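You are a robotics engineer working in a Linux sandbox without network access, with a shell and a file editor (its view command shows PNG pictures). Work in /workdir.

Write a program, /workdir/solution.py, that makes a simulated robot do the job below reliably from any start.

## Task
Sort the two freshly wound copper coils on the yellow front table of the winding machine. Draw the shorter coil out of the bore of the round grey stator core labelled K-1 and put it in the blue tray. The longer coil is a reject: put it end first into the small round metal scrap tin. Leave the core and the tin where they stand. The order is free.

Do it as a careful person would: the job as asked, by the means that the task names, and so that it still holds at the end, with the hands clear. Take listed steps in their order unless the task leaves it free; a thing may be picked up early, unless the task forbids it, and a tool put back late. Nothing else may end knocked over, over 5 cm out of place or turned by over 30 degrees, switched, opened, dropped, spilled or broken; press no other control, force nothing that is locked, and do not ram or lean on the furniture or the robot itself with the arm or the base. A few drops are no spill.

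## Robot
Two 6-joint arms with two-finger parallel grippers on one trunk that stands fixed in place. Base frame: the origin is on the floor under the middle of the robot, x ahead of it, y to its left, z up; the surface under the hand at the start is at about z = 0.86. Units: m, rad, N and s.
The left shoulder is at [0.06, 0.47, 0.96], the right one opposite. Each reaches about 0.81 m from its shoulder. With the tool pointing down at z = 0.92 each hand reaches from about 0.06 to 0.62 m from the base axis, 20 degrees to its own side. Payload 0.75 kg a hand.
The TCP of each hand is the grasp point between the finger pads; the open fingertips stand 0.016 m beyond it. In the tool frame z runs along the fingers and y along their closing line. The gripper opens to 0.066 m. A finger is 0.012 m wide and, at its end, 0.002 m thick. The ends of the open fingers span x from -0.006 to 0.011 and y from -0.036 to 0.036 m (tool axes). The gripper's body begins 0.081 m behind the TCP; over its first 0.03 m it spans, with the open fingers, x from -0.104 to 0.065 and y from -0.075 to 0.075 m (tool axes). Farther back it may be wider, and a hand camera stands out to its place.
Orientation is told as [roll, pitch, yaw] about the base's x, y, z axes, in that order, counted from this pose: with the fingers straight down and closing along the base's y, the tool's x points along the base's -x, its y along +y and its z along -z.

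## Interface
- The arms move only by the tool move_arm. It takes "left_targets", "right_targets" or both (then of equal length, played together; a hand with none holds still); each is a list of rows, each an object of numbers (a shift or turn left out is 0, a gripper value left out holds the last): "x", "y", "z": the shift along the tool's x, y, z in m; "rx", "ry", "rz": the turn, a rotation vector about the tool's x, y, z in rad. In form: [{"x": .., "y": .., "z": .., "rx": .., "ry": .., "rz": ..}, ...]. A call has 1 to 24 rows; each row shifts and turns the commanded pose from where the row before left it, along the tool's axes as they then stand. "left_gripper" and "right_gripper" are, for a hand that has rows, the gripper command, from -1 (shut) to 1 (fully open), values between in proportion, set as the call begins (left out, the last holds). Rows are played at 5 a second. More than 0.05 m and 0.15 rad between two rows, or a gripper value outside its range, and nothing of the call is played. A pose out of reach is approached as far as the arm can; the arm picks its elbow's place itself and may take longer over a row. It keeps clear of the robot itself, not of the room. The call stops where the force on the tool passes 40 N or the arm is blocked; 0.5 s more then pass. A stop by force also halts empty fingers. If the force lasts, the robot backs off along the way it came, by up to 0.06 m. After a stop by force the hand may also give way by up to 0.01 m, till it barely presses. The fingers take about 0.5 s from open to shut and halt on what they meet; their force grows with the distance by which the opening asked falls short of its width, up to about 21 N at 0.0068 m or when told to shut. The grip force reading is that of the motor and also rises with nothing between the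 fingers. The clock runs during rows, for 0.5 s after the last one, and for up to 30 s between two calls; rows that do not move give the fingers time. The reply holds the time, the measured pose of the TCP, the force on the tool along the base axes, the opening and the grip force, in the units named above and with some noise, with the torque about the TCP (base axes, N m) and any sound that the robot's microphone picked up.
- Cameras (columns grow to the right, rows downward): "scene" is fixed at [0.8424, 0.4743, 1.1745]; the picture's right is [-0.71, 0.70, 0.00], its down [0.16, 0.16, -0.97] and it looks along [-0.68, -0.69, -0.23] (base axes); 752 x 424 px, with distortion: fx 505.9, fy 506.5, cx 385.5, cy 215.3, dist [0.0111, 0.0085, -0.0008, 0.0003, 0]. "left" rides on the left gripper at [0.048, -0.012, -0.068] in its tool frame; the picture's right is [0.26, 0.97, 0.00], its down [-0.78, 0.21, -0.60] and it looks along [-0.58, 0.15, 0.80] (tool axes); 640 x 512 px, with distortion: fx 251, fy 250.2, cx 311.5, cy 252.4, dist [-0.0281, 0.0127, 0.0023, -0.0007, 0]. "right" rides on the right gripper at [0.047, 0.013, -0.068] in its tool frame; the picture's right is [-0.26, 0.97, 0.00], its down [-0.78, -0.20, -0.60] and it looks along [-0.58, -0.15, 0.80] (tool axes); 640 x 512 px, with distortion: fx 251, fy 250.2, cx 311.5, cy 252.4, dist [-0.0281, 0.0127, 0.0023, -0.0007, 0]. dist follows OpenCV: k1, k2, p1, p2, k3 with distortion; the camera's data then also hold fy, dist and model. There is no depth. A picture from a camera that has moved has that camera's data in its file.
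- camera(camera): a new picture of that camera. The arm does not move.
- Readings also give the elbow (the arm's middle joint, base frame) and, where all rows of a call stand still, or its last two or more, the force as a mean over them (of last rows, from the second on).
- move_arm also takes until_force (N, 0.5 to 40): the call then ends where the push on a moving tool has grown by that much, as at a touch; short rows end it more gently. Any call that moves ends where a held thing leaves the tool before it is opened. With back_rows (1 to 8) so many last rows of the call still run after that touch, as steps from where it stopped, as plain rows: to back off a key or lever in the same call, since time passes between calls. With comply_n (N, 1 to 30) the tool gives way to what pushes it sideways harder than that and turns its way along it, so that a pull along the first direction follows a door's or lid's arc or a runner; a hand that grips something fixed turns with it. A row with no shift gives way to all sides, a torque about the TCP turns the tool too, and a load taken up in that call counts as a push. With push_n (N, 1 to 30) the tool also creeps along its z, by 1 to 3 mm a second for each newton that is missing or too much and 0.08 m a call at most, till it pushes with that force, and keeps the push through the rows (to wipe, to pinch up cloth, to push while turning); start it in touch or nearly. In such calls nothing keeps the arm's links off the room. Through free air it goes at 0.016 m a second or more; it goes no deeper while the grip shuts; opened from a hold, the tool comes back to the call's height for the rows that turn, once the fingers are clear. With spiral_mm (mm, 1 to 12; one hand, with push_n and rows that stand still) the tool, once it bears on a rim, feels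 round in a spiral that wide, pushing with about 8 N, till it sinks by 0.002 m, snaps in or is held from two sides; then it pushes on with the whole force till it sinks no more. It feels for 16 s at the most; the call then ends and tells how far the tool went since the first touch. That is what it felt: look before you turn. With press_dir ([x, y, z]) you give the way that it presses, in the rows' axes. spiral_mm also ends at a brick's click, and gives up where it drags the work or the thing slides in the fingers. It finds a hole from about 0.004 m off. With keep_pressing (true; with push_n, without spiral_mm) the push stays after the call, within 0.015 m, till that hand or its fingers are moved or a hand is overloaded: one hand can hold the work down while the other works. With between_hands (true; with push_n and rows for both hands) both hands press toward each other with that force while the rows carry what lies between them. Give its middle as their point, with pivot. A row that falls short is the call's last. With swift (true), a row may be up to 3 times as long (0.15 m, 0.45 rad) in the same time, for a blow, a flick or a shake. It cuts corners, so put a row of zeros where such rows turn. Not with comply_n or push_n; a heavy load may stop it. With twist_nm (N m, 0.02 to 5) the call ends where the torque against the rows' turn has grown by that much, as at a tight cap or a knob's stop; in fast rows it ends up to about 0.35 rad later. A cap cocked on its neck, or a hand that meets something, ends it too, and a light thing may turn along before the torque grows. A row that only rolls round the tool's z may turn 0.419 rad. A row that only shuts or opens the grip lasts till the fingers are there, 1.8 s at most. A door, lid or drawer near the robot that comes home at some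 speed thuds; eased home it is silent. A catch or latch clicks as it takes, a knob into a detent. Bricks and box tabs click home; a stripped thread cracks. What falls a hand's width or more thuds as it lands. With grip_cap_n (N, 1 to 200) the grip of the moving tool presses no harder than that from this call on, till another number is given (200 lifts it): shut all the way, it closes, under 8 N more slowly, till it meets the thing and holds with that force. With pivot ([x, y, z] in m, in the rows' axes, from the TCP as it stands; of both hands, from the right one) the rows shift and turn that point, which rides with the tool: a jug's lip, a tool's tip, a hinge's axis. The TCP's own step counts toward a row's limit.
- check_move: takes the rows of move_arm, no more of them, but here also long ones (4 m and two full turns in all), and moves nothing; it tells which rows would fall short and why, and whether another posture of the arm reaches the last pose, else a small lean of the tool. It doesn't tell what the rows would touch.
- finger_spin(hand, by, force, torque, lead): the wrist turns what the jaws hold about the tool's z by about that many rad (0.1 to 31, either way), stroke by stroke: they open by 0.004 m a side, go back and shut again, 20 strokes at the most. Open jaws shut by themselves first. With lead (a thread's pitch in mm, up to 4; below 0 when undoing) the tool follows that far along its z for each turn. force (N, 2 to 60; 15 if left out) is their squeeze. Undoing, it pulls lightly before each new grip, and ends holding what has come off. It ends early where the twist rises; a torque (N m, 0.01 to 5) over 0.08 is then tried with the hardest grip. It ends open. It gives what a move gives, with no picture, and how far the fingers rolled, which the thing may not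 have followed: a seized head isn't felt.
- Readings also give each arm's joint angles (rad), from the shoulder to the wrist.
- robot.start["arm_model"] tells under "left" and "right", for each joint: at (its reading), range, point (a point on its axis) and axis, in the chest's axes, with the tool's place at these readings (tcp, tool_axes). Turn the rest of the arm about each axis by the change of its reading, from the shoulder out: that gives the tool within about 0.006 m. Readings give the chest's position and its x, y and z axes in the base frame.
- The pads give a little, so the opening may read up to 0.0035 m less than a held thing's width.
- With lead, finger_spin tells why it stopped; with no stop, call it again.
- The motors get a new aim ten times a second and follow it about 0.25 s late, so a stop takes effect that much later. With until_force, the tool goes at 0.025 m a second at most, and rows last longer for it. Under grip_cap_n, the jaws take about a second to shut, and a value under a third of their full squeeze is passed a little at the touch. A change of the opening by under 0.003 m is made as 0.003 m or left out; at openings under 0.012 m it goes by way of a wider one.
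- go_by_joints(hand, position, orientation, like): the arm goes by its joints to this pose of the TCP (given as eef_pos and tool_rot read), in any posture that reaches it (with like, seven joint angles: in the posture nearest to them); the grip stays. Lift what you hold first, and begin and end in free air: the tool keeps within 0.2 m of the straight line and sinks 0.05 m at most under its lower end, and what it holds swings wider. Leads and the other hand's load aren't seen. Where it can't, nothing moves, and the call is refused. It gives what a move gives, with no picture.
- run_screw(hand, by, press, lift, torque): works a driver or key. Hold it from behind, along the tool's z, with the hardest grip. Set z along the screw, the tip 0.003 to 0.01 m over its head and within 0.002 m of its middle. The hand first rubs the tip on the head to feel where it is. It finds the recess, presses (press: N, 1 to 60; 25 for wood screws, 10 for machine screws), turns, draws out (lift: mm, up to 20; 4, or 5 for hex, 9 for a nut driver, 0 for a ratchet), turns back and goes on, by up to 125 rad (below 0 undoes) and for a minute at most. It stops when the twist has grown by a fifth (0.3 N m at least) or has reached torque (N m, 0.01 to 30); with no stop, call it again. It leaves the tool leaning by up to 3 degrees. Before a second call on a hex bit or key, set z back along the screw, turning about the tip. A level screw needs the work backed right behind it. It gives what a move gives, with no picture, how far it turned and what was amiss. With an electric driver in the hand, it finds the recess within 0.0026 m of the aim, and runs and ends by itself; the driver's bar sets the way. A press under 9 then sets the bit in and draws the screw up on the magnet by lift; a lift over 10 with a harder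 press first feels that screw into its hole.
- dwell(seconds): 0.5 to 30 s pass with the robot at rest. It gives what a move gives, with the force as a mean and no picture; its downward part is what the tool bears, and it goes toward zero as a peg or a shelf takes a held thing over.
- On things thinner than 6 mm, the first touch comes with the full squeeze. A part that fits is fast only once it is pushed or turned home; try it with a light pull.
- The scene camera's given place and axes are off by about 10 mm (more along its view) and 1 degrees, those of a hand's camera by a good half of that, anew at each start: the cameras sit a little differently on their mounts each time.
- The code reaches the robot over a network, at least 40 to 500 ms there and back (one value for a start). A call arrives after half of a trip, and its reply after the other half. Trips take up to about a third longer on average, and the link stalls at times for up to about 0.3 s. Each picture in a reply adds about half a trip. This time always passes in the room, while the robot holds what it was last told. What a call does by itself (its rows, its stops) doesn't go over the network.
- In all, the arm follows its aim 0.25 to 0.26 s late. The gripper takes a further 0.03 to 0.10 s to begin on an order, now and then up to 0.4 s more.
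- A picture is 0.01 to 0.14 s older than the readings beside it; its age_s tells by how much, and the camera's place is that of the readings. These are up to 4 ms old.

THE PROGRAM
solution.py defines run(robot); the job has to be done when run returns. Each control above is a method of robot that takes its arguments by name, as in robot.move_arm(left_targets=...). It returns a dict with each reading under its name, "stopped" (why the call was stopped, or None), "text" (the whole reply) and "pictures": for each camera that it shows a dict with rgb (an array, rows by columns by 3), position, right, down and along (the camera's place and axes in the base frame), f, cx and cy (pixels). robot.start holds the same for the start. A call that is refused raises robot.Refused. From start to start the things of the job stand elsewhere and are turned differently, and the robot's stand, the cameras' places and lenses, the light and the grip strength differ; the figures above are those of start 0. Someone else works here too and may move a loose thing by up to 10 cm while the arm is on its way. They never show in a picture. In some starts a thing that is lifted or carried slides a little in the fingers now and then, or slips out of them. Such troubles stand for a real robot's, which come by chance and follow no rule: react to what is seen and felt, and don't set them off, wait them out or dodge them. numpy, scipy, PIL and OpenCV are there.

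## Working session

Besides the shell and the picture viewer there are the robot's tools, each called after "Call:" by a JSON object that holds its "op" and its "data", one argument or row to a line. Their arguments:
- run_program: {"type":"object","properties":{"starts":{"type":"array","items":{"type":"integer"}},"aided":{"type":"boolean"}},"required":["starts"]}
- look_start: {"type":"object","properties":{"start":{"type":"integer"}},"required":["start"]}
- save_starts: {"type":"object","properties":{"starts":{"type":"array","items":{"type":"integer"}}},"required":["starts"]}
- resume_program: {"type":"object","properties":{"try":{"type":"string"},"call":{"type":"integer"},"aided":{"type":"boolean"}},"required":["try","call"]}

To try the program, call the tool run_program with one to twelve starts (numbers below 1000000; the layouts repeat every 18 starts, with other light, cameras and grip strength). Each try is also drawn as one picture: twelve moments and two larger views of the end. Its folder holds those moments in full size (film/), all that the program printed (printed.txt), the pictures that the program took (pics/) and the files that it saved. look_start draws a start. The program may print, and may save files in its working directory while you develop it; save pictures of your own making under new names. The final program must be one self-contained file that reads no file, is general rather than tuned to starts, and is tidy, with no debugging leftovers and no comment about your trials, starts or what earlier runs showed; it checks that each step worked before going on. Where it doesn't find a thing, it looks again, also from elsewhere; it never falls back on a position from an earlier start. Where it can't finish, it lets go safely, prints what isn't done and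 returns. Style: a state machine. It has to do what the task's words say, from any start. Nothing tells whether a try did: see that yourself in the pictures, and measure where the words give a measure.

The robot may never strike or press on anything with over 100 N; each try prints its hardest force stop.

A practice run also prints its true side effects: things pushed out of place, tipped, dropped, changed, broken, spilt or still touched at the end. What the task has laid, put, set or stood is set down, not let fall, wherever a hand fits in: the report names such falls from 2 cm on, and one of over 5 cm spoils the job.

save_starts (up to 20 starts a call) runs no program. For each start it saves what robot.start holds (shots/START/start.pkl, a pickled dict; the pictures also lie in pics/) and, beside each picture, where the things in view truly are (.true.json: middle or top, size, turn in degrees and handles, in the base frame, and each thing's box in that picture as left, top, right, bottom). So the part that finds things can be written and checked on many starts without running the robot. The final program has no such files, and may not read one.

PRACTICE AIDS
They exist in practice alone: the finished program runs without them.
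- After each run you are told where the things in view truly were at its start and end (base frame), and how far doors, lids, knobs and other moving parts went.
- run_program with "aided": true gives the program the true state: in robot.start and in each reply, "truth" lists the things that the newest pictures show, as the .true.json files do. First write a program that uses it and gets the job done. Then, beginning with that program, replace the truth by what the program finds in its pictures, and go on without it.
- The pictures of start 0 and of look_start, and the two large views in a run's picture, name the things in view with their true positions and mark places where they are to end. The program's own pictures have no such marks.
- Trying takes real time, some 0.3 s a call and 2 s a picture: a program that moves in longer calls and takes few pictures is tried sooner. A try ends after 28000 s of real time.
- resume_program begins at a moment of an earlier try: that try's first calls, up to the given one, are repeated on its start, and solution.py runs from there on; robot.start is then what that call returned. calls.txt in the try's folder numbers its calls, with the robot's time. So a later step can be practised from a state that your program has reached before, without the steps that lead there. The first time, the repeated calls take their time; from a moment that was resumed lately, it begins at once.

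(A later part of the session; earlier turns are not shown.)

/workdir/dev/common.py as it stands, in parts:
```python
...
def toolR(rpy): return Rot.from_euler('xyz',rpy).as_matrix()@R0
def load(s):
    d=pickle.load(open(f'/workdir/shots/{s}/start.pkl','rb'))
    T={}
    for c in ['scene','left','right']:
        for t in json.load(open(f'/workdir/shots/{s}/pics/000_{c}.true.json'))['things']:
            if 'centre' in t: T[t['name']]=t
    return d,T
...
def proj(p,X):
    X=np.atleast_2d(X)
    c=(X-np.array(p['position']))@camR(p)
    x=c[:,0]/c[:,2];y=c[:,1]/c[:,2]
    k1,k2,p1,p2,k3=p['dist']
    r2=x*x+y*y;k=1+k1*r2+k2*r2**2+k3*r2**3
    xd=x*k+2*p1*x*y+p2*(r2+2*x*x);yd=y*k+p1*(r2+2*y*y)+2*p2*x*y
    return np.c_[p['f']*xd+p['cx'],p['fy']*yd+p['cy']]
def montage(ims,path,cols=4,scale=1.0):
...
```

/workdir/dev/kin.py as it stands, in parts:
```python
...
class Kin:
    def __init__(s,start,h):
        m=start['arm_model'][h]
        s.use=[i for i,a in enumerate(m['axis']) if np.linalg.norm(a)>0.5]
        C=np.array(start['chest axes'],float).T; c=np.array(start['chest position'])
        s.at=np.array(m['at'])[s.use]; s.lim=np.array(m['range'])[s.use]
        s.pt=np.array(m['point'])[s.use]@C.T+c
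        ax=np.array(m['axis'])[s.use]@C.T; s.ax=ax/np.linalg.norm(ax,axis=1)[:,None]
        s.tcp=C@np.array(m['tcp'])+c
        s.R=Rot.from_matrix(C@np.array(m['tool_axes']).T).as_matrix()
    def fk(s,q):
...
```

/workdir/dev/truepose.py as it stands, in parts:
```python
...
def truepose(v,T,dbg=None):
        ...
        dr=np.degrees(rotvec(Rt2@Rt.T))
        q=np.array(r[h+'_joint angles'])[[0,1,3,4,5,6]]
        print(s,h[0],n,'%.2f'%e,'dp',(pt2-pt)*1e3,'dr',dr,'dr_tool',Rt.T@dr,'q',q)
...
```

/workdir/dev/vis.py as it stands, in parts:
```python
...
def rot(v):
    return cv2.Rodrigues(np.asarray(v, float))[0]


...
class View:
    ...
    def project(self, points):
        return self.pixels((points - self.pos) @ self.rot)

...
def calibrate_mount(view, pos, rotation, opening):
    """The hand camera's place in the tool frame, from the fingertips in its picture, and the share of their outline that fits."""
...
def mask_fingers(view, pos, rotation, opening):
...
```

View /workdir/pics/z.png

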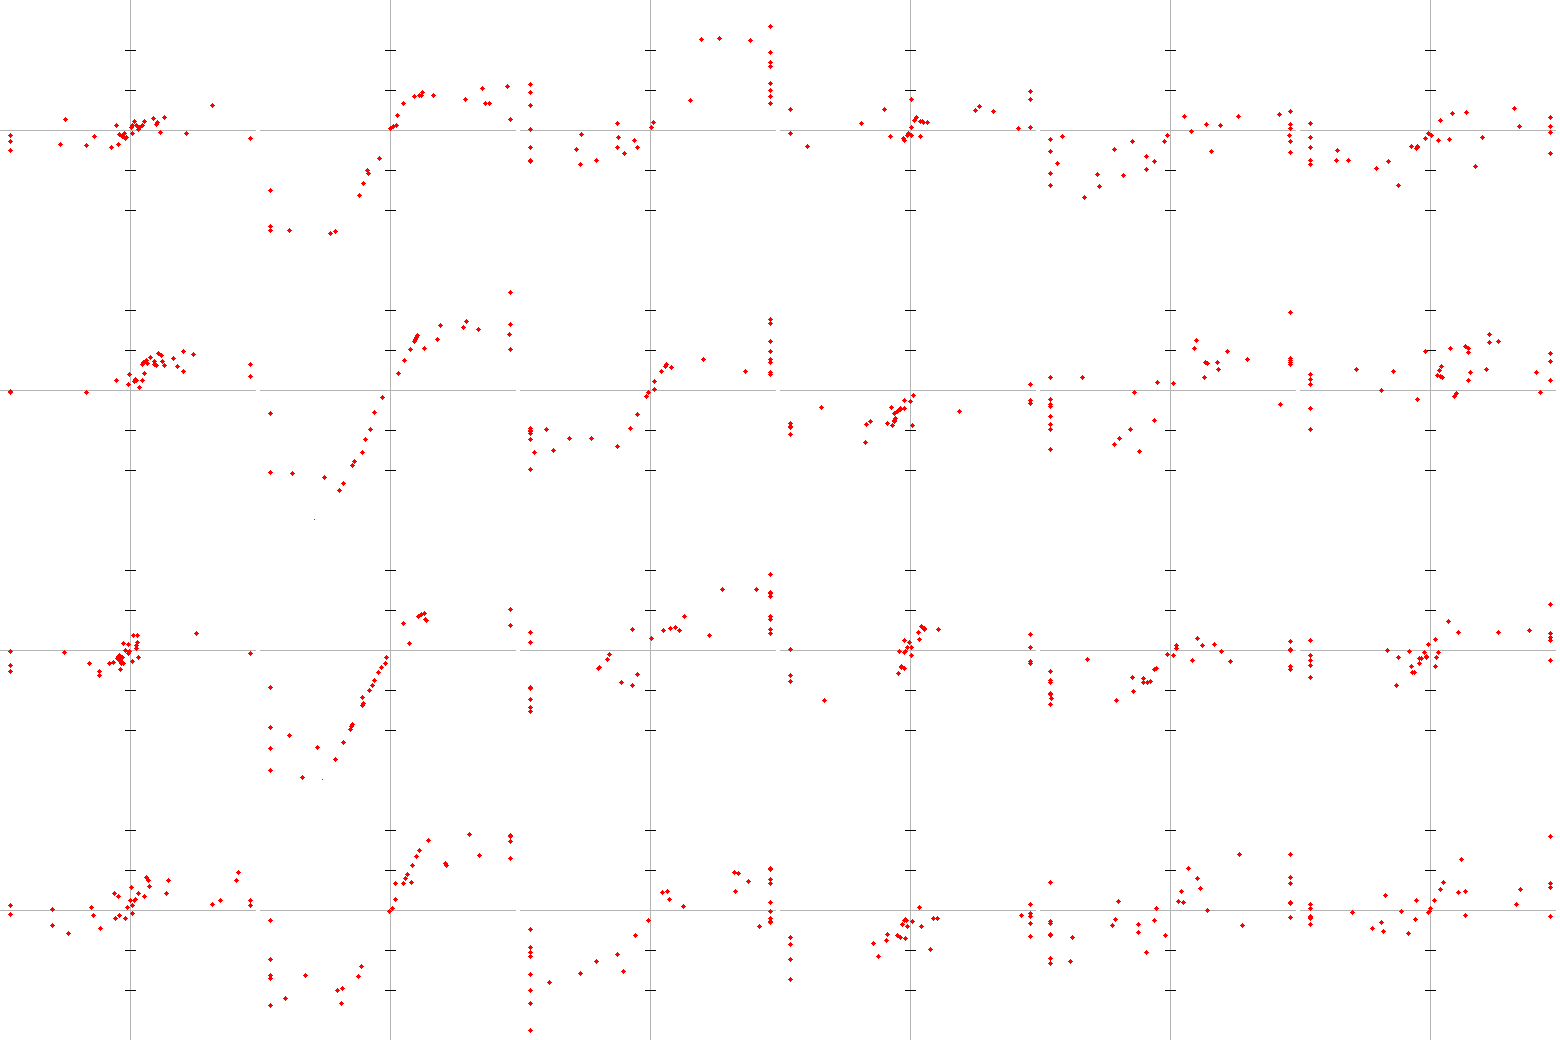

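```bash
cd /workdir/dev; cat > hand.py <<'EOF'
from common import *
from vis import *
from scipy.optimize import least_squares
ims=[]
def box(x,y,z):
    P=np.array([[a,b,c] for a in x for b in y for c in z]);return [(P[i],P[j]) for i in range(8) for j in range(i) if bin(i^j).count('1')==1]
E=box((-0.022,0.03),(-0.065,0.065),(-0.115,-0.081))+box((-0.104,-0.05),(-0.025,0.025),(-0.135,-0.088))+box((0.035,0.062),(-0.027,0.001),(-0.082,-0.055))
F=[]
for s in (-1,1):
    secs=[(0.016,-0.002,0.008,0.002),(-0.008,-0.010,0.013,0.012),(-0.04,-0.018,0.02,0.026),(-0.081,-0.02,0.022,0.03)]
    for (z,a,b,t),(z2,a2,b2,t2) in zip(secs,secs[1:]):
        for x,x2 in ((a,a2),(b,b2)):
            for y,y2 in ((0,0),(t,t2)): F.append((np.array([x,s*(0.033+y),z]),np.array([x2,s*(0.033+y2),z2])))
_,ME,NOM=pickle.load(open('fing2.pkl','rb'))
TP=pickle.load(open('tp.pkl','rb'))
for s,h in ((1,'left'),(2,'right'),(14,'left'),(13,'left')):
    d,T=load(s);v=View(d['pictures']['scene']);R=toolR(d[h+'_tool_rot']);p=np.array(d[h+'_eef_pos'])
    c=v.project(p+R@[0,0,-0.06]).astype(int);S=4
    big=cv2.resize(np.pad(v.rgb,((120,120),(120,120),(0,0)))[c[1]:c[1]+220,c[0]+10:c[0]+230],None,fx=S,fy=S,interpolation=cv2.INTER_CUBIC)
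    big=(255*(big/255)**0.6).astype(np.uint8)
    for L,col in ((E,(255,0,0)),(F,(0,255,0))):
      for a,b in L:
        q=(v.project(np.array([p+R@a,p+R@b]))-c+[110,120]+.5)*S
        cv2.line(big,tuple(q[0].astype(int).tolist()),tuple(q[1].astype(int).tolist()),col,1)
    ims.append(big)
montage(ims,'../pics/z.png',2,0.8)
from truepose import *
ims=[]
for s,i in ((1,7),(1,9),(2,8),(2,-1),(2,15),(3,-3)):
    L=pickle.load(open(f'../runs/003_start{s}/log.pkl','rb'));d,T=load(s);h,r,c=L[i]
    m,q=calibrate_mount(View(d['pictures'][h]),*NOM[h],d[h+'_opening'])
    v=View(c['pictures'][h]);Rt=v.rot@NOM[h][1].T;pt=v.pos-Rt@NOM[h][0];v.pos=pt+Rt@m;mask_fingers(v,m,NOM[h][1],r[h+'_opening'])
    v.pos,v.rot,n,e=truepose(v,T)
    c=np.array(T['tall copper coil' if h=='right' else 'short copper coil']['centre']);z=c[2] if h=='right' else 0.915
    g=np.arange(-0.06,0.06,0.0003);X=np.stack(np.broadcast_arrays(c[0]-g[:,None],c[1]-g[None],z),-1)
    px=v.project(X).astype(np.float32);im=cv2.remap(v.rgb,px,None,cv2.INTER_CUBIC)
    for k in range(-5,6):
        u=int(200+k*33.33);im[u,::4]=0;im[::4,u]=0
    print(h,np.round(v.pos-c,3));ims.append(im)
montage(ims,'../pics/z2.png',3)
EOF
python3 hand.py
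```

```text
right [-0.  -0.   0.2]
right [-0.  -0.   0.1]
right [ 0.  -0.   0.1]
left [0.  0.  0.2]
left [-0.   0.   0.3]
left [-0.   0.   0.3]
```

View /workdir/pics/z.png

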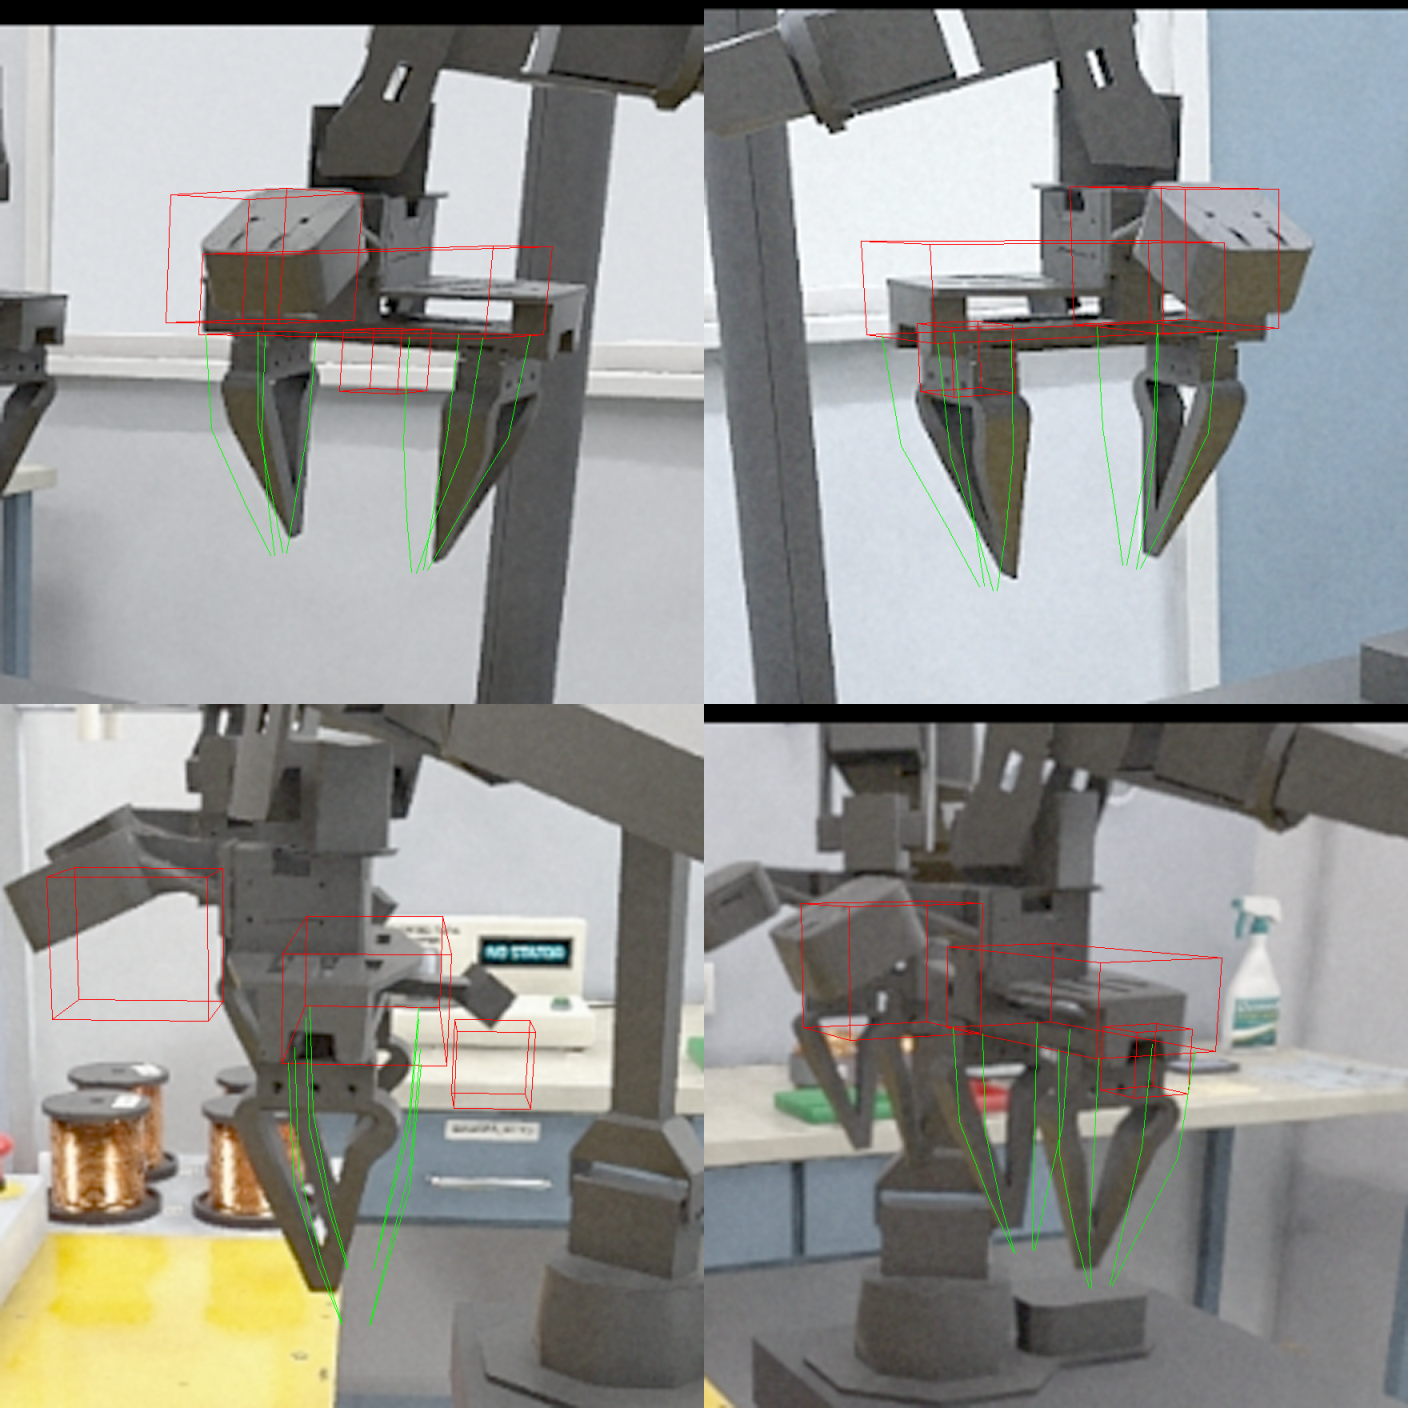

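View /workdir/pics/z2.png

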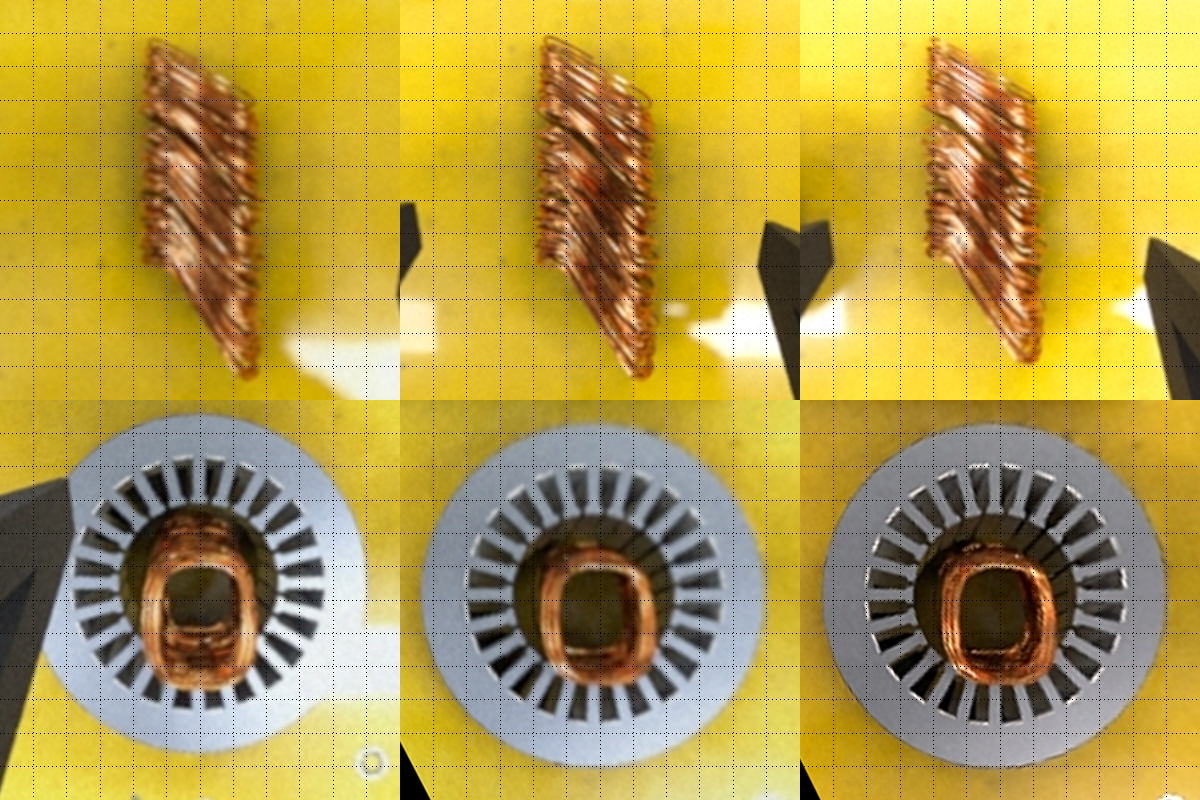

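```bash
cd /workdir/dev; cat > p1_base.py <<'EOF'
"""Sort the two copper coils: the short one from the core into the tray, the long one end first into the tin.

The hand cameras find the things and, from their outlines, calibrate the arms. Grasps and
placings are chosen from candidates by reach and clearance. A state machine runs the job.
"""
from dataclasses import dataclass

import cv2
import numpy as np
from scipy.linalg import block_diag
from scipy.optimize import least_squares, minimize
from scipy.spatial.transform import Rotation

# Sizes of the things, in m.
TABLE_Z = 0.86
FLOOR = 0.003
CORE_R, CORE_H, BORE_R = 0.055, 0.04, 0.025
TIN_R, TIN_H = 0.04, 0.055
TRAY_HALF, TRAY_H, TRAY_CORNER = np.array([0.095, 0.065]), 0.028, 0.015
COIL_R = 0.017
COIL_LENGTH = {'short': 0.072, 'long': 0.098}
TOP = {'core': TABLE_Z + CORE_H, 'tin': TABLE_Z + TIN_H, 'tray': TABLE_Z + TRAY_H}

# The part of the table that is searched, as a map seen from above.
CELL = 0.002
MAP = np.stack(np.meshgrid(np.arange(0.14, 0.76, CELL), np.arange(-0.46, 0.42, CELL), indexing='ij'), -1)

# The hand, in tool axes. FINGERTIP is the outline that the hand camera sees, y outward from the pad.
FULL_OPENING = 0.066
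FINGERTIP = np.array([[0.0124, 0.0116, -0.008], [0.0078, 0.0003, 0.016],
                      [-0.0019, 0.0, 0.015], [-0.0101, 0.0021, -0.008]])

# How far a joint trails its command when it moves up and when it moves down, in rad.
LAG_UP = np.array([0.003, 0.011, 0.010, 0.002, 0.003, 0.003])
LAG_DOWN = np.array([-0.003, -0.023, -0.009, -0.002, -0.007, -0.003])

# Expected errors of an arm: joint offsets, base shift, tool turn, and a part that drifts with the posture.
DRIFT_SIGMA = np.array([0.002] * 3 + [0.009] * 3)
ARM_SIGMA = np.r_[np.radians([1.2, 1.0, 1.0, 3.0, 2.0, 2.0]), [0.004] * 3, [0.008] * 3, DRIFT_SIGMA]

UP = np.array([0.0, 0.0, 1.0])
TOOL_DOWN = np.diag([-1.0, 1.0, -1.0])


# ---------------------------------------------------------------- geometry

def rot(v):
    return cv2.Rodrigues(np.asarray(v, float))[0]


def rotvec(m):
    return Rotation.from_matrix(m).as_rotvec()


def unit(v):
    return v / np.maximum(np.linalg.norm(v, axis=-1, keepdims=True), 1e-12)


def ramp(x, zero, one):
    return np.clip((x - zero) / (one - zero), 0, 1)


def wrap(angle, period=2 * np.pi):
    return (angle + period / 2) % period - period / 2


def level(angle):
    return np.array([np.cos(angle), np.sin(angle), 0.0])


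def heading_of(v):
    return np.arctan2(v[1], v[0])


def tool_axes(heading, tilt, flipped):
    """Fingers leaning by tilt toward heading. The hand camera is on the lower side, or on the upper if flipped."""
    return rot(UP * heading) @ rot([0, -tilt, 0]) @ TOOL_DOWN @ rot(UP * np.pi * flipped)


def box_distance(xy, half, corner):
    """Signed distance from the outline of a rectangle with round corners."""
    d = np.abs(xy) - half + corner
    return np.linalg.norm(np.maximum(d, 0), axis=-1) + np.minimum(d.max(-1), 0) - corner


def side_distance(name, xy, place):
    """Signed distance, seen from above, from the outline of the core, tin or tray at place (x, y, yaw)."""
    if name == 'tray':
        return box_distance((xy - place[:2]) @ rot(UP * place[2])[:2, :2], TRAY_HALF, TRAY_CORNER)
    return np.linalg.norm(xy - place[:2], axis=-1) - (CORE_R if name == 'core' else TIN_R)


def top_outline(name, place):
    """Points on the upper outer edge of the core, tin or tray, and the outward directions there."""
    if name == 'tray':
        points, outward = [], []
        for k in range(4):
            turn = rot(UP * k * np.pi / 2)
            a, b = TRAY_HALF[::-1] if k % 2 else TRAY_HALF
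            t = np.arange(TRAY_CORNER - b, b - TRAY_CORNER, 0.006)
            points.append(a * turn[:, 0] + t[:, None] * turn[:, 1])
            outward.append(np.tile(turn[:, 0], (len(t), 1)))
        points, outward = np.vstack(points), np.vstack(outward)
    else:
        a = np.linspace(0, 2 * np.pi, 72, endpoint=False)
        outward = np.c_[np.cos(a), np.sin(a), 0 * a]
        points = outward * (CORE_R if name == 'core' else TIN_R)
    turn = rot(UP * place[2])
    return points @ turn.T + np.r_[place[:2], TOP[name]], outward @ turn.T


# ---------------------------------------------------------------- pictures

def sample(image, px, outside=0.0):
    px = np.asarray(px, np.float32)
    grid = px.reshape(-1, px.shape[-2], 2)
    return cv2.remap(image, grid, None, cv2.INTER_LINEAR, borderValue=outside).reshape(px.shape[:-1])


def find_edges(image, px, normal, reach):
    """Offsets along the normals at which the image rises most steeply, and by how much it rises."""
    steps = np.arange(-reach - 1.5, reach + 1.51, 0.25)
    profile = sample(image, px[:, None] + steps[None, :, None] * normal[:, None], np.nan)
    rise = np.nan_to_num(profile[:, 12:] - profile[:, :-12])
    near = np.abs(np.arange(rise.shape[1]) - rise.argmax(1)[:, None]) <= 6
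    weight = near * np.maximum(rise - 0.6 * rise.max(1, keepdims=True), 0) + 1e-9
    return weight @ steps[6:-6] / weight.sum(1), rise.max(1)


class View:
    """A picture with its colour classes, its lens and the camera's place."""

    def __init__(self, picture):
        self.pos = np.array(picture['position'], float)
        self.axes = Rotation.from_matrix(np.array([picture[k] for k in ('right', 'down', 'along')]).T).as_matrix()
        self.focal = np.array([picture['f'], picture.get('fy', picture['f'])])
        self.centre = np.array([picture['cx'], picture['cy']])
        self.dist = np.array(picture.get('dist', np.zeros(5)), float)

        rgb = cv2.GaussianBlur(np.asarray(picture['rgb'], np.float32) / 255, (0, 0), 0.7)
        hue, sat, self.value = cv2.split(cv2.cvtColor(rgb, cv2.COLOR_RGB2HSV))
        r, g, b = cv2.split(rgb)
        table = (hue > 38) & (hue < 68) & (sat > 0.55) & (self.value > 0.4)
        table_hue = np.median(hue[table]) if table.sum() > 2000 else 48.0
        warmth = (np.minimum(r, g) - b) / (self.value + 0.03)
        self.lack_of_blue = 1 - b
        self.copper = ((hue < table_hue - 12) & (hue > 5) & (sat > 0.33) & (self.value > 0.15)).astype(np.float32)
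        self.blue = ramp((b - r) / (self.value + 0.03), 0.28, 0.40) * ((hue > 200) & (hue < 245) & (self.value > 0.15))
        self.yellow = ramp(warmth, 0.12, 0.32) * ((hue > 30) & (hue < 75)) * (1 - self.copper)
        self.grey = ramp(warmth, 0.26, 0.10) * (1 - self.blue) * (1 - self.copper) * ramp(self.value, 0.15, 0.27)
        self.clear = np.ones_like(self.value)

    def pixels(self, points):
        """Pixels of points that are given in the camera's own axes."""
        xy = np.clip(points[..., :2] / np.maximum(points[..., 2:], 1e-4), -3, 3)
        x, y = xy[..., 0], xy[..., 1]
        k1, k2, p1, p2, k3 = self.dist
        r2 = x * x + y * y
        k = 1 + r2 * (k1 + r2 * (k2 + r2 * k3))
        bent = np.stack([x * k + 2 * p1 * x * y + p2 * (r2 + 2 * x * x),
                         y * k + p1 * (r2 + 2 * y * y) + 2 * p2 * x * y], -1)
        return bent * self.focal + self.centre

    def project(self, points):
        return self.pixels((points - self.pos) @ self.axes)

    def on_plane(self, px, point, normal=UP):
        """Where the rays through these pixels meet a plane."""
        lens = np.array([[self.focal[0], 0, self.centre[0]], [0, self.focal[1], self.centre[1]], [0, 0, 1]])
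        xy = cv2.undistortPoints(np.asarray(px, float).reshape(-1, 1, 2), lens, self.dist)[:, 0]
        rays = np.c_[xy, np.ones(len(xy))] @ self.axes.T
        return self.pos + rays * ((point - self.pos) @ normal / np.minimum(rays @ normal, -1e-3))[:, None]

    def from_above(self, z, *images):
        """The images laid out on the map at height z; what cannot be seen is zero."""
        px = self.project(np.dstack([MAP, np.full(MAP.shape[:2], z)]))
        return [sample(image * self.clear, px) for image in images]

    def hide_fingers(self, mount, opening):
        pos, axes = mount
        for side in (-1, 1):
            a, b, c, d = self.pixels(((FINGERTIP + [0, opening / 2, 0]) * [1, side, 1] - pos) @ axes)
            outer, inner = b + 900 * unit(a - b), c + 900 * unit(d - c)
            shape = np.array([outer, b, c, inner, outer + inner - b]).round().astype(np.int32)
            cv2.fillPoly(self.clear, [shape], 0)
            cv2.polylines(self.clear, [shape], True, 0, 7)


def locate_camera(view, mount, opening):
    """The hand camera's place in the tool frame from the fingertips in its picture, and the share of them that fits."""
    pos, axes = mount
    t = np.linspace(0.1, 0.9, 12)[:, None]
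    edges = [(side, a, b) for side in (-1, 1)
             for corners in [(FINGERTIP + [0, opening / 2, 0]) * [1, side, 1]] for a, b in zip(corners, corners[1:])]
    points = np.vstack([a + t * (b - a) for _, a, b in edges])
    ahead = np.vstack([a + (t + 0.01) * (b - a) for _, a, b in edges])
    sides = np.repeat([side for side, _, _ in edges], len(t))[:, None]
    light = np.minimum(view.value, 0.6)

    def outline(place):
        px = view.pixels((points - place) @ axes)
        return px, unit(view.pixels((ahead - place) @ axes) - px)[:, ::-1] * [-1, 1] * sides

    across, depth = np.arange(-0.016, 0.0161, 0.001), np.arange(-0.028, 0.0281, 0.002)
    places = pos + np.stack(np.meshgrid(across, across, depth), -1).reshape(-1, 3) @ axes.T
    px, normal = view.pixels((points - places[:, None]) @ axes), outline(pos)[1]
    contrast = sample(light, px + 4 * normal) - np.maximum(sample(light, px - 4 * normal, 1.0), 0.22)
    pos = places[contrast.mean(1).argmax()]
    for reach in (6, 3):
        px, normal = outline(pos)
        offset, rise = find_edges(light, px, normal, reach)
        seen, sure = px + offset[:, None] * normal, rise > 0.08
        fit = least_squares(lambda p: ((outline(p)[0] - seen) * normal).sum(1) * sure, pos, x_scale=0.003, loss='cauchy')
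        pos = fit.x
    return pos, np.mean(sure & (np.abs(fit.fun) < 1.5))


def spot(view, name):
    """Rough places (x, y, yaw) that may be the core, tin or tray: its colour within its outline, yellow around it."""
    free = 1 - view.copper
    body, yellow, seen = view.from_above(TOP[name], view.blue if name == 'tray' else view.grey, view.yellow, free)
    reach = 0.13 if name == 'tray' else 0.07
    g = np.arange(-reach, reach + CELL / 2, CELL)
    cells = np.stack(np.meshgrid(g, g, indexing='ij'), -1)

    def share(image, zone):
        zone = zone.astype(np.float32) / zone.sum()
        visible = cv2.filter2D(seen, -1, zone, borderType=cv2.BORDER_CONSTANT)
        return cv2.filter2D(image, -1, zone, borderType=cv2.BORDER_CONSTANT) / np.maximum(visible, 0.45)

    places = []
    for yaw in np.radians(np.arange(0, 180, 6)) if name == 'tray' else [0.0]:
        d = side_distance(name, cells, np.array([0, 0, yaw]))
        within, around = (d < -0.002) & (d > (-0.03 if name == 'tray' else -0.012)), (d > 0.002) & (d < 0.012)
        score = share(body - yellow, within) - share(body, around) + 0.3 * share(yellow, around)
        for _ in range(1 if name == 'tray' else 3):
            cell = np.unravel_index(score.argmax(), score.shape)
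            places.append((score[cell], np.r_[MAP[cell], yaw]))
            score[np.linalg.norm(MAP - MAP[cell], axis=-1) < 0.04] = 0
    places.sort(key=lambda item: -item[0])
    return [place for score, place in places[:1 if name == 'tray' else 3] if score > 0.5]


# ---------------------------------------------------------------- arms

class Arm:
    """Kinematics and readings of one arm. error holds its calibration, laid out as ARM_SIGMA."""

    def __init__(self, name, start):
        model = start['arm_model'][name]
        chest, origin = np.array(start['chest axes'], float).T, np.array(start['chest position'])
        self.name = name
        self.used = [i for i, axis in enumerate(model['axis']) if np.linalg.norm(axis) > 0.5]
        self.home = np.array(model['at'])[self.used]
        self.limits = np.array(model['range'])[self.used]
        self.points = np.array(model['point'])[self.used] @ chest.T + origin
        self.joint_axes = unit(np.array(model['axis'])[self.used] @ chest.T)
        self.tcp = chest @ model['tcp'] + origin
        self.tcp_axes = Rotation.from_matrix(chest @ np.array(model['tool_axes']).T).as_matrix()
        self.side = np.sign(self.points[0, 1])
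        self.error = np.zeros(len(ARM_SIGMA))
        self.read(start)
        self.command = self.q.copy()
        view = View(start['pictures'][name])
        self.mount = (self.tcp_axes.T @ (view.pos - self.tcp), self.tcp_axes.T @ view.axes)

    def read(self, reply):
        self.q = np.array(reply[self.name + '_joint angles'])[self.used]
        self.opening = reply[self.name + '_opening']

    def chain(self, q):
        """The TCP, the tool's axes, and the point and axis of each joint, without calibration."""
        turn, shift, points, axes = np.eye(3), np.zeros(3), [], []
        for angle, point, axis in zip(q - self.home, self.points, self.joint_axes):
            points.append(turn @ point + shift)
            axes.append(turn @ axis)
            turn = turn @ rot(axis * angle)
            shift = points[-1] - turn @ point
        return turn @ self.tcp + shift, turn @ self.tcp_axes, np.array(points), np.array(axes)

    def pose(self, q=None, error=None):
        """Where the tool truly is at these joint readings."""
        e = self.error if error is None else error
        pos, axes = self.chain((self.q if q is None else q) + e[:6])[:2]
        return pos + e[6:9] + e[12:15], rot(e[15:18]) @ axes @ rot(e[9:12])

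    def camera(self, error=None):
        pos, axes = self.pose(error=error)
        return pos + axes @ self.mount[0], axes @ self.mount[1]

    def solve(self, pos, axes, seed):
        """Joint readings near seed that bring the tool to this pose, or None."""
        e = self.error
        pos, axes = pos - e[6:9] - e[12:15], rot(-e[15:18]) @ axes @ rot(-e[9:12])
        q = seed + e[:6]
        for _ in range(30):
            at, turned, points, joint_axes = self.chain(q)
            miss = np.r_[pos - at, 0.2 * rotvec(axes @ turned.T)]
            if np.linalg.norm(miss) < 2e-4:
                q = q - e[:6]
                q[3:] = wrap(q[3:])
                return q if self.room(q) > 0 else None
            jacobian = np.r_[np.cross(joint_axes, at - points).T, 0.2 * joint_axes.T]
            step = np.linalg.solve(jacobian.T @ jacobian + 1e-5 * np.eye(6), jacobian.T @ miss)
            q = q + step * min(1.0, 0.5 / np.abs(step).max())
        return None

    def room(self, q):
        """How far, in rad, these joints stay from their ends, from a stretched elbow and from a straight wrist."""
        return min((q - self.limits[:, 0]).min() - 0.06, (self.limits[:, 1] - q).min() - 0.06, q[2] - 0.4, q[4] - 0.2)

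    def reach(self, pos, axes):
        """Joint readings for this pose with the elbow up and the wrist bent forward, or None."""
        wrist = pos - 0.2 * axes[:, 2] - self.points[0]
        seed = np.array([self.home[0], 0.2, 1.5, 0.0, 1.2, 0.0])
        seed[0] += self.joint_axes[0, 2] * wrap(heading_of(wrist) - heading_of(self.tcp - self.points[0]))
        if np.linalg.norm(wrist[:2]) > 0.62:
            return None
        _, turned, _, joint_axes = self.chain(seed)
        forearm, pitch = joint_axes[3], joint_axes[4]
        wanted = unit(np.cross(forearm, axes[:, 2])) * np.sign(np.cross(forearm, turned[:, 2]) @ pitch)
        seed[3] = np.arctan2(np.cross(pitch, wanted) @ forearm, pitch @ wanted)
        _, turned, _, joint_axes = self.chain(seed)
        seed[5] = np.arctan2(np.cross(turned[:, 1], axes[:, 1]) @ joint_axes[5], turned[:, 1] @ axes[:, 1])
        return self.solve(pos, axes, seed)

    def line(self, q, pos, axes, step=0.015):
        """Joint readings along the straight way from q to this pose, or None."""
        start, start_axes = self.pose(q)
        turn = rotvec(axes @ start_axes.T)
        n = int(max(np.linalg.norm(pos - start) / step, np.linalg.norm(turn) / (5 * step))) + 1
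        way = [q]
        for t in np.arange(1, n + 1) / n:
            q = self.solve(start + t * (pos - start), rot(t * turn) @ start_axes, q)
            if q is None or np.abs(q - way[-1]).max() > 0.6:
                return None
            way.append(q)
        return way[1:]

    def sweep(self, q, goal, step=0.03):
        """Joint readings along the way from q to goal on which all joints turn evenly."""
        poses = [self.pose(q + t * (goal - q)) for t in np.linspace(0, 1, 9)]
        longest = max(max(np.linalg.norm(b[0] - a[0]) / step, np.linalg.norm(rotvec(a[1].T @ b[1])) / 0.11)
                      for a, b in zip(poses, poses[1:]))
        n = int(max(8 * longest, np.abs(goal - q).max() / 0.15)) + 1
        return [q + t * (goal - q) for t in np.arange(1, n + 1) / n]

    def rows(self, way):
        """The rows of move_arm for this way, with the commanded joints after each; they lead the joints by their lag."""
        rows, last, command = [], self.q, self.command
        lag = np.clip(command - last, 2 * LAG_DOWN, 2 * LAG_UP)
        for q in way:
            up, down = (np.maximum(lag, LAG_UP), np.minimum(lag, LAG_DOWN)) if len(way) == 1 else (LAG_UP, LAG_DOWN)
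            lag = np.where(q - last > 0.002, up, np.where(q - last < -0.002, down, lag))
            (a, a_axes), (b, b_axes) = self.chain(command)[:2], self.chain(q + lag)[:2]
            parts = int(max(np.linalg.norm(b - a) / 0.045, np.linalg.norm(rotvec(a_axes.T @ b_axes)) / 0.135)) + 1
            for joints in np.linspace(command, q + lag, parts + 1)[1:]:
                b, b_axes = self.chain(joints)[:2]
                values = np.r_[a_axes.T @ (b - a), rotvec(a_axes.T @ b_axes)]
                rows.append((dict(zip(('x', 'y', 'z', 'rx', 'ry', 'rz'), values.tolist())), joints))
                a, a_axes = b, b_axes
            last, command = q, q + lag
        return rows


# ---------------------------------------------------------------- calibration and the places of core, tin and tray

class Belief:
    """One Gaussian estimate of both arms' errors and of where the core, the tin and the tray stand."""

    def __init__(self, arms):
        n = len(ARM_SIGMA)
        self.arms = arms
        self.slot = {name: np.arange(n) + n * i for i, name in enumerate(arms)}
        self.slot.update({name: np.arange(3) + n * len(arms) + 3 * i for i, name in enumerate(TOP)})
        self.cov = np.diag(np.r_[np.tile(ARM_SIGMA, len(arms)), np.ones(3 * len(TOP))] ** 2)
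        self.mean = np.zeros(len(self.cov))
        self.places = {}
        self.last_q = {name: arm.q for name, arm in arms.items()}

    def observe(self, arm, view):
        """Take in a picture of this arm's camera, put the view in its true place and return the names found in it."""
        self._drift(arm)
        view.pos, view.axes = arm.camera(self.mean[self.slot[arm.name]])
        found = {}
        for name in TOP:
            for place in spot(view, name):
                if self._fit(arm, view, {name: place})[2][name]:
                    found[name] = place
                    break
        while found:
            mean, cov, fits = self._fit(arm, view, found)
            if all(fits.values()):
                self._join(mean, cov, list(found))
                break
            found = {name: place for name, place in found.items() if fits[name]}
        for name, each in self.arms.items():
            each.error = self.mean[self.slot[name]]
        view.pos, view.axes = arm.camera()
        self.places = {name: self.mean[self.slot[name]] for name in {*self.places, *found}
                       if name in found or not self._gone(view, name)}
        return set(found)

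    def _drift(self, arm):
        keep = np.exp(-np.linalg.norm(arm.q - self.last_q[arm.name]) / 1.5 - 0.02)
        self.last_q[arm.name] = arm.q
        drift = self.slot[arm.name][-len(DRIFT_SIGMA):]
        self.mean[drift] *= keep
        self.cov[drift] *= keep
        self.cov[:, drift] *= keep
        self.cov[drift, drift] += (1 - keep ** 2) * DRIFT_SIGMA ** 2

    def _fit(self, arm, view, found):
        """Fit the arm's errors and new places of these things to their edges. Also tells which outlines fit."""
        n = len(self.mean)
        prior = np.r_[self.mean, np.concatenate(list(found.values()))]
        information = block_diag(np.linalg.inv(self.cov), np.diag(np.tile([400.0, 400.0, 4.0], len(found))))
        active = np.r_[self.slot[arm.name], np.arange(n, len(prior))]
        outlines = [top_outline(name, np.zeros(3)) for name in found]
        owner = np.repeat(list(found), [len(points) for points, _ in outlines])

        def placed(x, part):
            return np.vstack([outline[part] @ rot(UP * yaw).T + np.array([px, py, 0]) * (part == 0)
                              for outline, (px, py, yaw) in zip(outlines, x[n:].reshape(-1, 3))])

        def pixels(x, shift=0.0):
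            pos, axes = arm.camera(x[self.slot[arm.name]])
            return view.pixels((placed(x, 0) + shift - pos) @ axes)

        x = prior.copy()
        for reach in (10, 7, 5, 3, 3, 2):
            px, outward = pixels(x), placed(x, 1)
            normal = unit(pixels(x, 1e-4 * np.cross(UP, outward)) - px)[:, ::-1] * [-1, 1]
            normal *= np.sign(((pixels(x, 1e-4 * outward) - px) * normal).sum(1))[:, None]
            offset, rise = find_edges(view.lack_of_blue, px, normal, reach)
            edge = px + offset[:, None] * normal
            against_sky = (owner != 'tray') | (((view.pos - placed(x, 0)) * outward).sum(1) < 0)
            visible = against_sky & (sample(view.clear * (1 - view.copper), px) > 0.9)
            sure = visible & (rise > 0.07) & (sample(view.yellow, edge + 3 * normal) > 0.3)
            weight = sure / (1 + (offset / (0.4 * reach)) ** 2) / 1.5 ** 2
            jacobian = np.zeros((len(px), len(x)))
            for i in active:
                jacobian[:, i] = ((pixels(x + 1e-5 * (np.arange(len(x)) == i)) - px) * normal).sum(1) / 1e-5
            cov = np.linalg.inv(information + jacobian.T @ (weight[:, None] * jacobian))
            step = cov @ (jacobian.T @ (weight * offset) - information @ (x - prior))
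            x = x + step
        good = sure & (np.abs(offset - jacobian @ step) < 1.2)
        plausible = (x - prior)[:n] @ information[:n, :n] @ (x - prior)[:n] < 40
        fits = {}
        for i, name in enumerate(found):
            mine, xy = owner == name, n + 3 * i + np.arange(2)
            pinned = np.linalg.eigvalsh(np.linalg.inv(cov)[np.ix_(xy, xy)])[0] > 0.002 ** -2
            fits[name] = plausible and pinned and good[mine].sum() >= max(22, 0.5 * visible[mine].sum())
        return x, cov, fits

    def _join(self, mean, cov, names):
        """Tie each new place to the old one unless the thing has moved; then the new places take over."""
        n = len(self.mean)
        new = {name: n + 3 * i + np.arange(3) for i, name in enumerate(names)}

        def difference(name):
            rows = (np.eye(len(mean))[new[name]] - np.eye(len(mean))[self.slot[name]])[:3 if name == 'tray' else 2]
            change = wrap(rows @ mean, np.pi)
            spread = rows @ cov @ rows.T + np.diag([0.0012, 0.0012, 0.01][:len(rows)]) ** 2
            return change @ np.linalg.solve(spread, change), rows, change, spread

        for name in sorted(set(names) & set(self.places), key=lambda name: difference(name)[0]):
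            surprise, rows, change, spread = difference(name)
            if surprise < 16:
                gain = cov @ rows.T @ np.linalg.inv(spread)
                mean, cov = mean - gain @ change, cov - gain @ spread @ gain.T
        keep = np.arange(n)
        for name in names:
            keep[self.slot[name]] = new[name]
        self.mean, self.cov = mean[keep], cov[np.ix_(keep, keep)]

    def _gone(self, view, name):
        """Whether the picture shows bare table where the thing should be."""
        points, outward = top_outline(name, self.places[name])
        px = view.project(points - 0.015 * outward)
        seen = sample(view.clear * (1 - view.copper), px)
        steep = (view.pos[2] - TOP[name]) > 0.3 * np.linalg.norm(view.pos[:2] - self.places[name][:2])
        return steep and seen.mean() > 0.3 and (sample(view.yellow, px) * seen).sum() > 0.5 * seen.sum()
EOF
cat > t_belief.py <<'EOF'
import sys,time
from common import load,pickle,montage
from p1_base import *
np.set_printoptions(precision=1,suppress=True,linewidth=200)
NAME={'core':'bare stator core','tin':'scrap tin','tray':'coil tray'}
TP=pickle.load(open('tp.pkl','rb'));k=0
for s in [1,2,3,9]:
    L=pickle.load(open(f'../runs/003_start{s}/log.pkl','rb'));d,T=load(s)
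    arms={h:Arm(h,d) for h in ('left','right')};B=Belief(arms)
    for h,a in arms.items():
        p,q=locate_camera(View(d['pictures'][h]),a.mount,a.opening);a.mount=(p,a.mount[1])
    for h,r,c in [(h,d,d) for h in ('right','left')]+L[1:]:
        a=arms[h];a.read(r);v=View(c['pictures'][h]);v.hide_fingers(a.mount,a.opening);p0=a.pose()[0]
        t=time.time();f=B.observe(a,v);t=time.time()-t
        tp=TP[k];k+=1;p,R=a.pose()
        if s in (1,3): print(s,h[0],'%.1fs'%t,'jump',(p-p0)*1e3,'rot',np.degrees(rotvec(R@tp[6].T)),*[(n+('*' if n in f else ' '))+str((B.places[n][:2]-T[NAME[n]]['centre'][:2])*1e3) for n in TOP if n in B.places])
    print(s,{n:(B.places[n][:2]-T[NAME[n]]['centre'][:2])*1e3 for n in B.places})
EOF
python3 t_belief.py
```

```text
1 r 1.2s jump [-2.5 -0.5 -4.2] rot [ 1.2 -1.2  1.2] core*[-19.4   6.5] tin*[-22.1  14.2]
1 l 1.2s jump [-10.2  -3.5   3.8] rot [ 0.8  1.1 -1.6] core*[-9.  -3.9] tin [-16.   -0.3] tray*[-11.4  -8. ]
1 r 1.2s jump [ 1.5  1.3 -1.6] rot [0.7 0.8 0.3] core*[-5.2 -3.1] tin [-13.8  -0.3] tray*[-8.7 -3.6]
1 r 1.2s jump [-4.4  0.6  2.9] rot [ 0.3 -0.8 -1.1] core*[-3.2 -4.4] tin*[-8. -5.] tray [-4.5 -7. ]
1 r 1.2s jump [0.9 0.8 3. ] rot [ 0.7  0.5 -0.1] core*[-2.5 -3.7] tin*[-9.3 -4.4] tray [-4.7 -6.8]
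1 r 1.2s jump [-1.2  0.9 -1.1] rot [ 0.1  0.2 -0.6] core*[-3.2 -4.2] tin*[-6. -5.] tray*[-4.3 -6.7]
1 r 1.2s jump [-0.  -0.7  1. ] rot [-0.   0.  -0.5] core*[-2.6 -4.2] tin*[-4.4 -5.1] tray*[-2.7 -5.9]
1 r 1.2s jump [ 0.4 -0.1  0.2] rot [-0.1 -0.  -0.4] core*[-2.5 -4.3] tin*[-4.  -4.9] tray [-2.4 -5.7]
1 r 1.2s jump [ 0.3 -0.  -0.5] rot [ 0.3 -0.4 -0.1] core [-2.5 -4.5] tin*[-3.8 -4.9] tray [-2.4 -5.7]
1 r 1.2s jump [-0.3  0.3 -0.5] rot [-0.2  0.1 -0.7] core*[-2.  -4.6] tin*[-4.1 -5.4] tray [-2.2 -5.8]
1 r 1.2s jump [ 0.3 -0.1 -0. ] rot [ 0.1 -0.  -0.2] core [-2.  -4.6] tin [-4.1 -5.4] tray [-2.2 -5.8]
1 r 1.2s jump [2.6 1.6 0. ] rot [-1.1  0.4 -1.6] core*[-1.9 -5.9] tin*[-7.4 -6.3] tray [-2.9 -6.9]
1 r 1.2s jump [0.  0.5 0.2] rot [-0.3  0.7 -1.8] core [-2.1 -6.1] tin*[-9.1 -7.7] tray [-3.  -7.5]
1 l 1.2s jump [-3.2 -1.9  1.2] rot [ 0.5  0.6 -0.8] core*[-3.  -4.2] tin [-10.1  -6.1] tray*[-5.5 -6.3]
1 l 1.2s jump [-0.5 -0.9  1.3] rot [ 0.7  0.3 -0.5] core*[-3.2 -5.6] tin*[-12.5  -2.2] tray*[-7.7 -6.3]
1 l 1.2s jump [ 1.7 -1.  -1.6] rot [ 0.7  0.8 -0.7] core*[-5.6 -3.7] tin*[-12.   -1.9] tray*[-7.8 -5.7]
1 l 1.2s jump [-2.   1.2  0.7] rot [ 0.5 -0.1 -0.7] core*[-6.6 -3.4] tin*[-9.8 -4. ] tray [-7.5 -6. ]
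1 l 1.2s jump [-1.4  0.2  0.7] rot [ 0.   0.1 -0.7] core*[-5.9 -3.5] tin*[-8.3 -5.2] tray [-6.8 -6.4]
1 {'core': array([-5.9, -3.5]), 'tin': array([-8.3, -5.2]), 'tray': array([-6.8, -6.4])}
2 {'core': array([-1.1, -2. ]), 'tin': array([-2. , -1.6]), 'tray': array([-2.9, -2.2])}
3 r 1.2s jump [ 2.4  4.9 -3.1] rot [ 0.1  1.1 -0.8] core*[ 4.9 -1.5] tin*[ 3.4 -2.1]
3 l 1.2s jump [ 4.5 -1.6  0.6] rot [-0.2  1.4 -0.4] core*[-2.1  6.7] tin*[-2.7  5.4] tray*[-6.4  5.8]
3 r 1.2s jump [ 0.7 -0.2  0.9] rot [ 0.2  0.6 -0.1] core*[-0.4  5. ] tin*[-0.7  4.7] tray*[-2.4  3.7]
3 r 1.2s jump [-0.2 -0.1  0.3] rot [-0.   0.5 -0.1] core*[-0.2  5. ] tin*[-0.4  4.7] tray [-2.1  3.8]
3 r 1.2s jump [-0.2 -0.2  1. ] rot [0.3 1.  0. ] core*[0.6 5. ] tin*[0.4 4.3] tray [-1.4  3.8]
3 r 1.2s jump [ 1.1  1.4 -0.2] rot [-0.1  0.4 -0.2] core*[1.1 4. ] tin*[0.5 4.1] tray [-1.2  4. ]
3 r 1.1s jump [ 0.5 -1.7 -1.2] rot [0.  0.1 0.1] core*[0.5 3.8] tin*[0.6 4.5] tray*[-0.4  4.3]
3 r 1.1s jump [-0.5  0.4 -0.8] rot [0.1 0.5 0.2] core*[0.5 3.8] tin*[0.9 4. ] tray*[-0.7  3.8]
3 r 1.1s jump [0.2 0.1 1.6] rot [0.3 0.4 0.2] core*[0.6 3.2] tin*[1.  3.8] tray*[-1.3  3.6]
3 r 1.1s jump [-0.3  0.   0.2] rot [-0.3  0.1  0.4] core*[0.8 2.7] tin*[1.8 3.7] tray [-0.8  3.9]
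3 r 1.1s jump [ 0.5 -0.1  0.9] rot [-0.   0.2  0.4] core*[0.7 2.7] tin*[1.5 3.9] tray [-0.9  3.9]
3 r 1.1s jump [-0.   0.1  0.4] rot [-0.6 -0.5 -0. ] core [0.7 2.7] tin*[1.8 3.7] tray [-0.7  4. ]
3 r 1.1s jump [ 0.4  0.6 -1.1] rot [-0.5  0.2  0.1] core*[0.7 2.1] tin*[1.  3.4] tray [-0.9  3.7]
3 r 1.2s jump [-0.  1.  1.] rot [-0.3  0.5  0.3] core*[0.7 0.4] tin*[1.6 3.4] tray [-1.   4.1]
3 l 1.1s jump [-1.1 -1.  -0.7] rot [-0.3  0.7  0.1] core*[0.8 3.1] tin*[1.5 2.7] tray [-1.1  4.5]
3 l 1.2s jump [-0.6 -0.  -0.9] rot [-0.2  0.8  0.3] core*[0.6 3.1] tin*[1.6 2.3] tray [-1.3  4.5]
3 l 1.2s jump [-0.1 -0.4  0.9] rot [0.  0.7 0.8] core*[2.1 3. ] tin [2.2 2.2] tray*[-1.3  4.3]
3 l 1.2s jump [ 0.6 -1.2  1.6] rot [-0.5  0.2  0.2] core*[3.3 2.1] tin*[5.5 2.8] tray*[0.2 1.9]
3 l 1.1s jump [ 2.1 -0.3 -0.1] rot [0.1 0.5 0.3] core*[3.3 2.6] tin*[3.6 2.9] tray*[0.9 3.1]
3 l 1.1s jump [-0.  -0.4 -0.2] rot [0.4 0.5 0.3] core*[2.1 3. ] tin*[3. 3.] tray*[0.4 3.7]
3 l 1.1s jump [-0.6  0.4  0.1] rot [-0.1  0.1  0.4] core*[2.2 3. ] tin*[3.3 2.8] tray [0.6 3.6]
3 {'core': array([2.2, 3. ]), 'tin': array([3.3, 2.8]), 'tray': array([0.6, 3.6])}
9 {'core': array([-4.2,  1.5]), 'tin': array([-4. ,  2.1]), 'tray': array([-5.5,  1.4])}
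```

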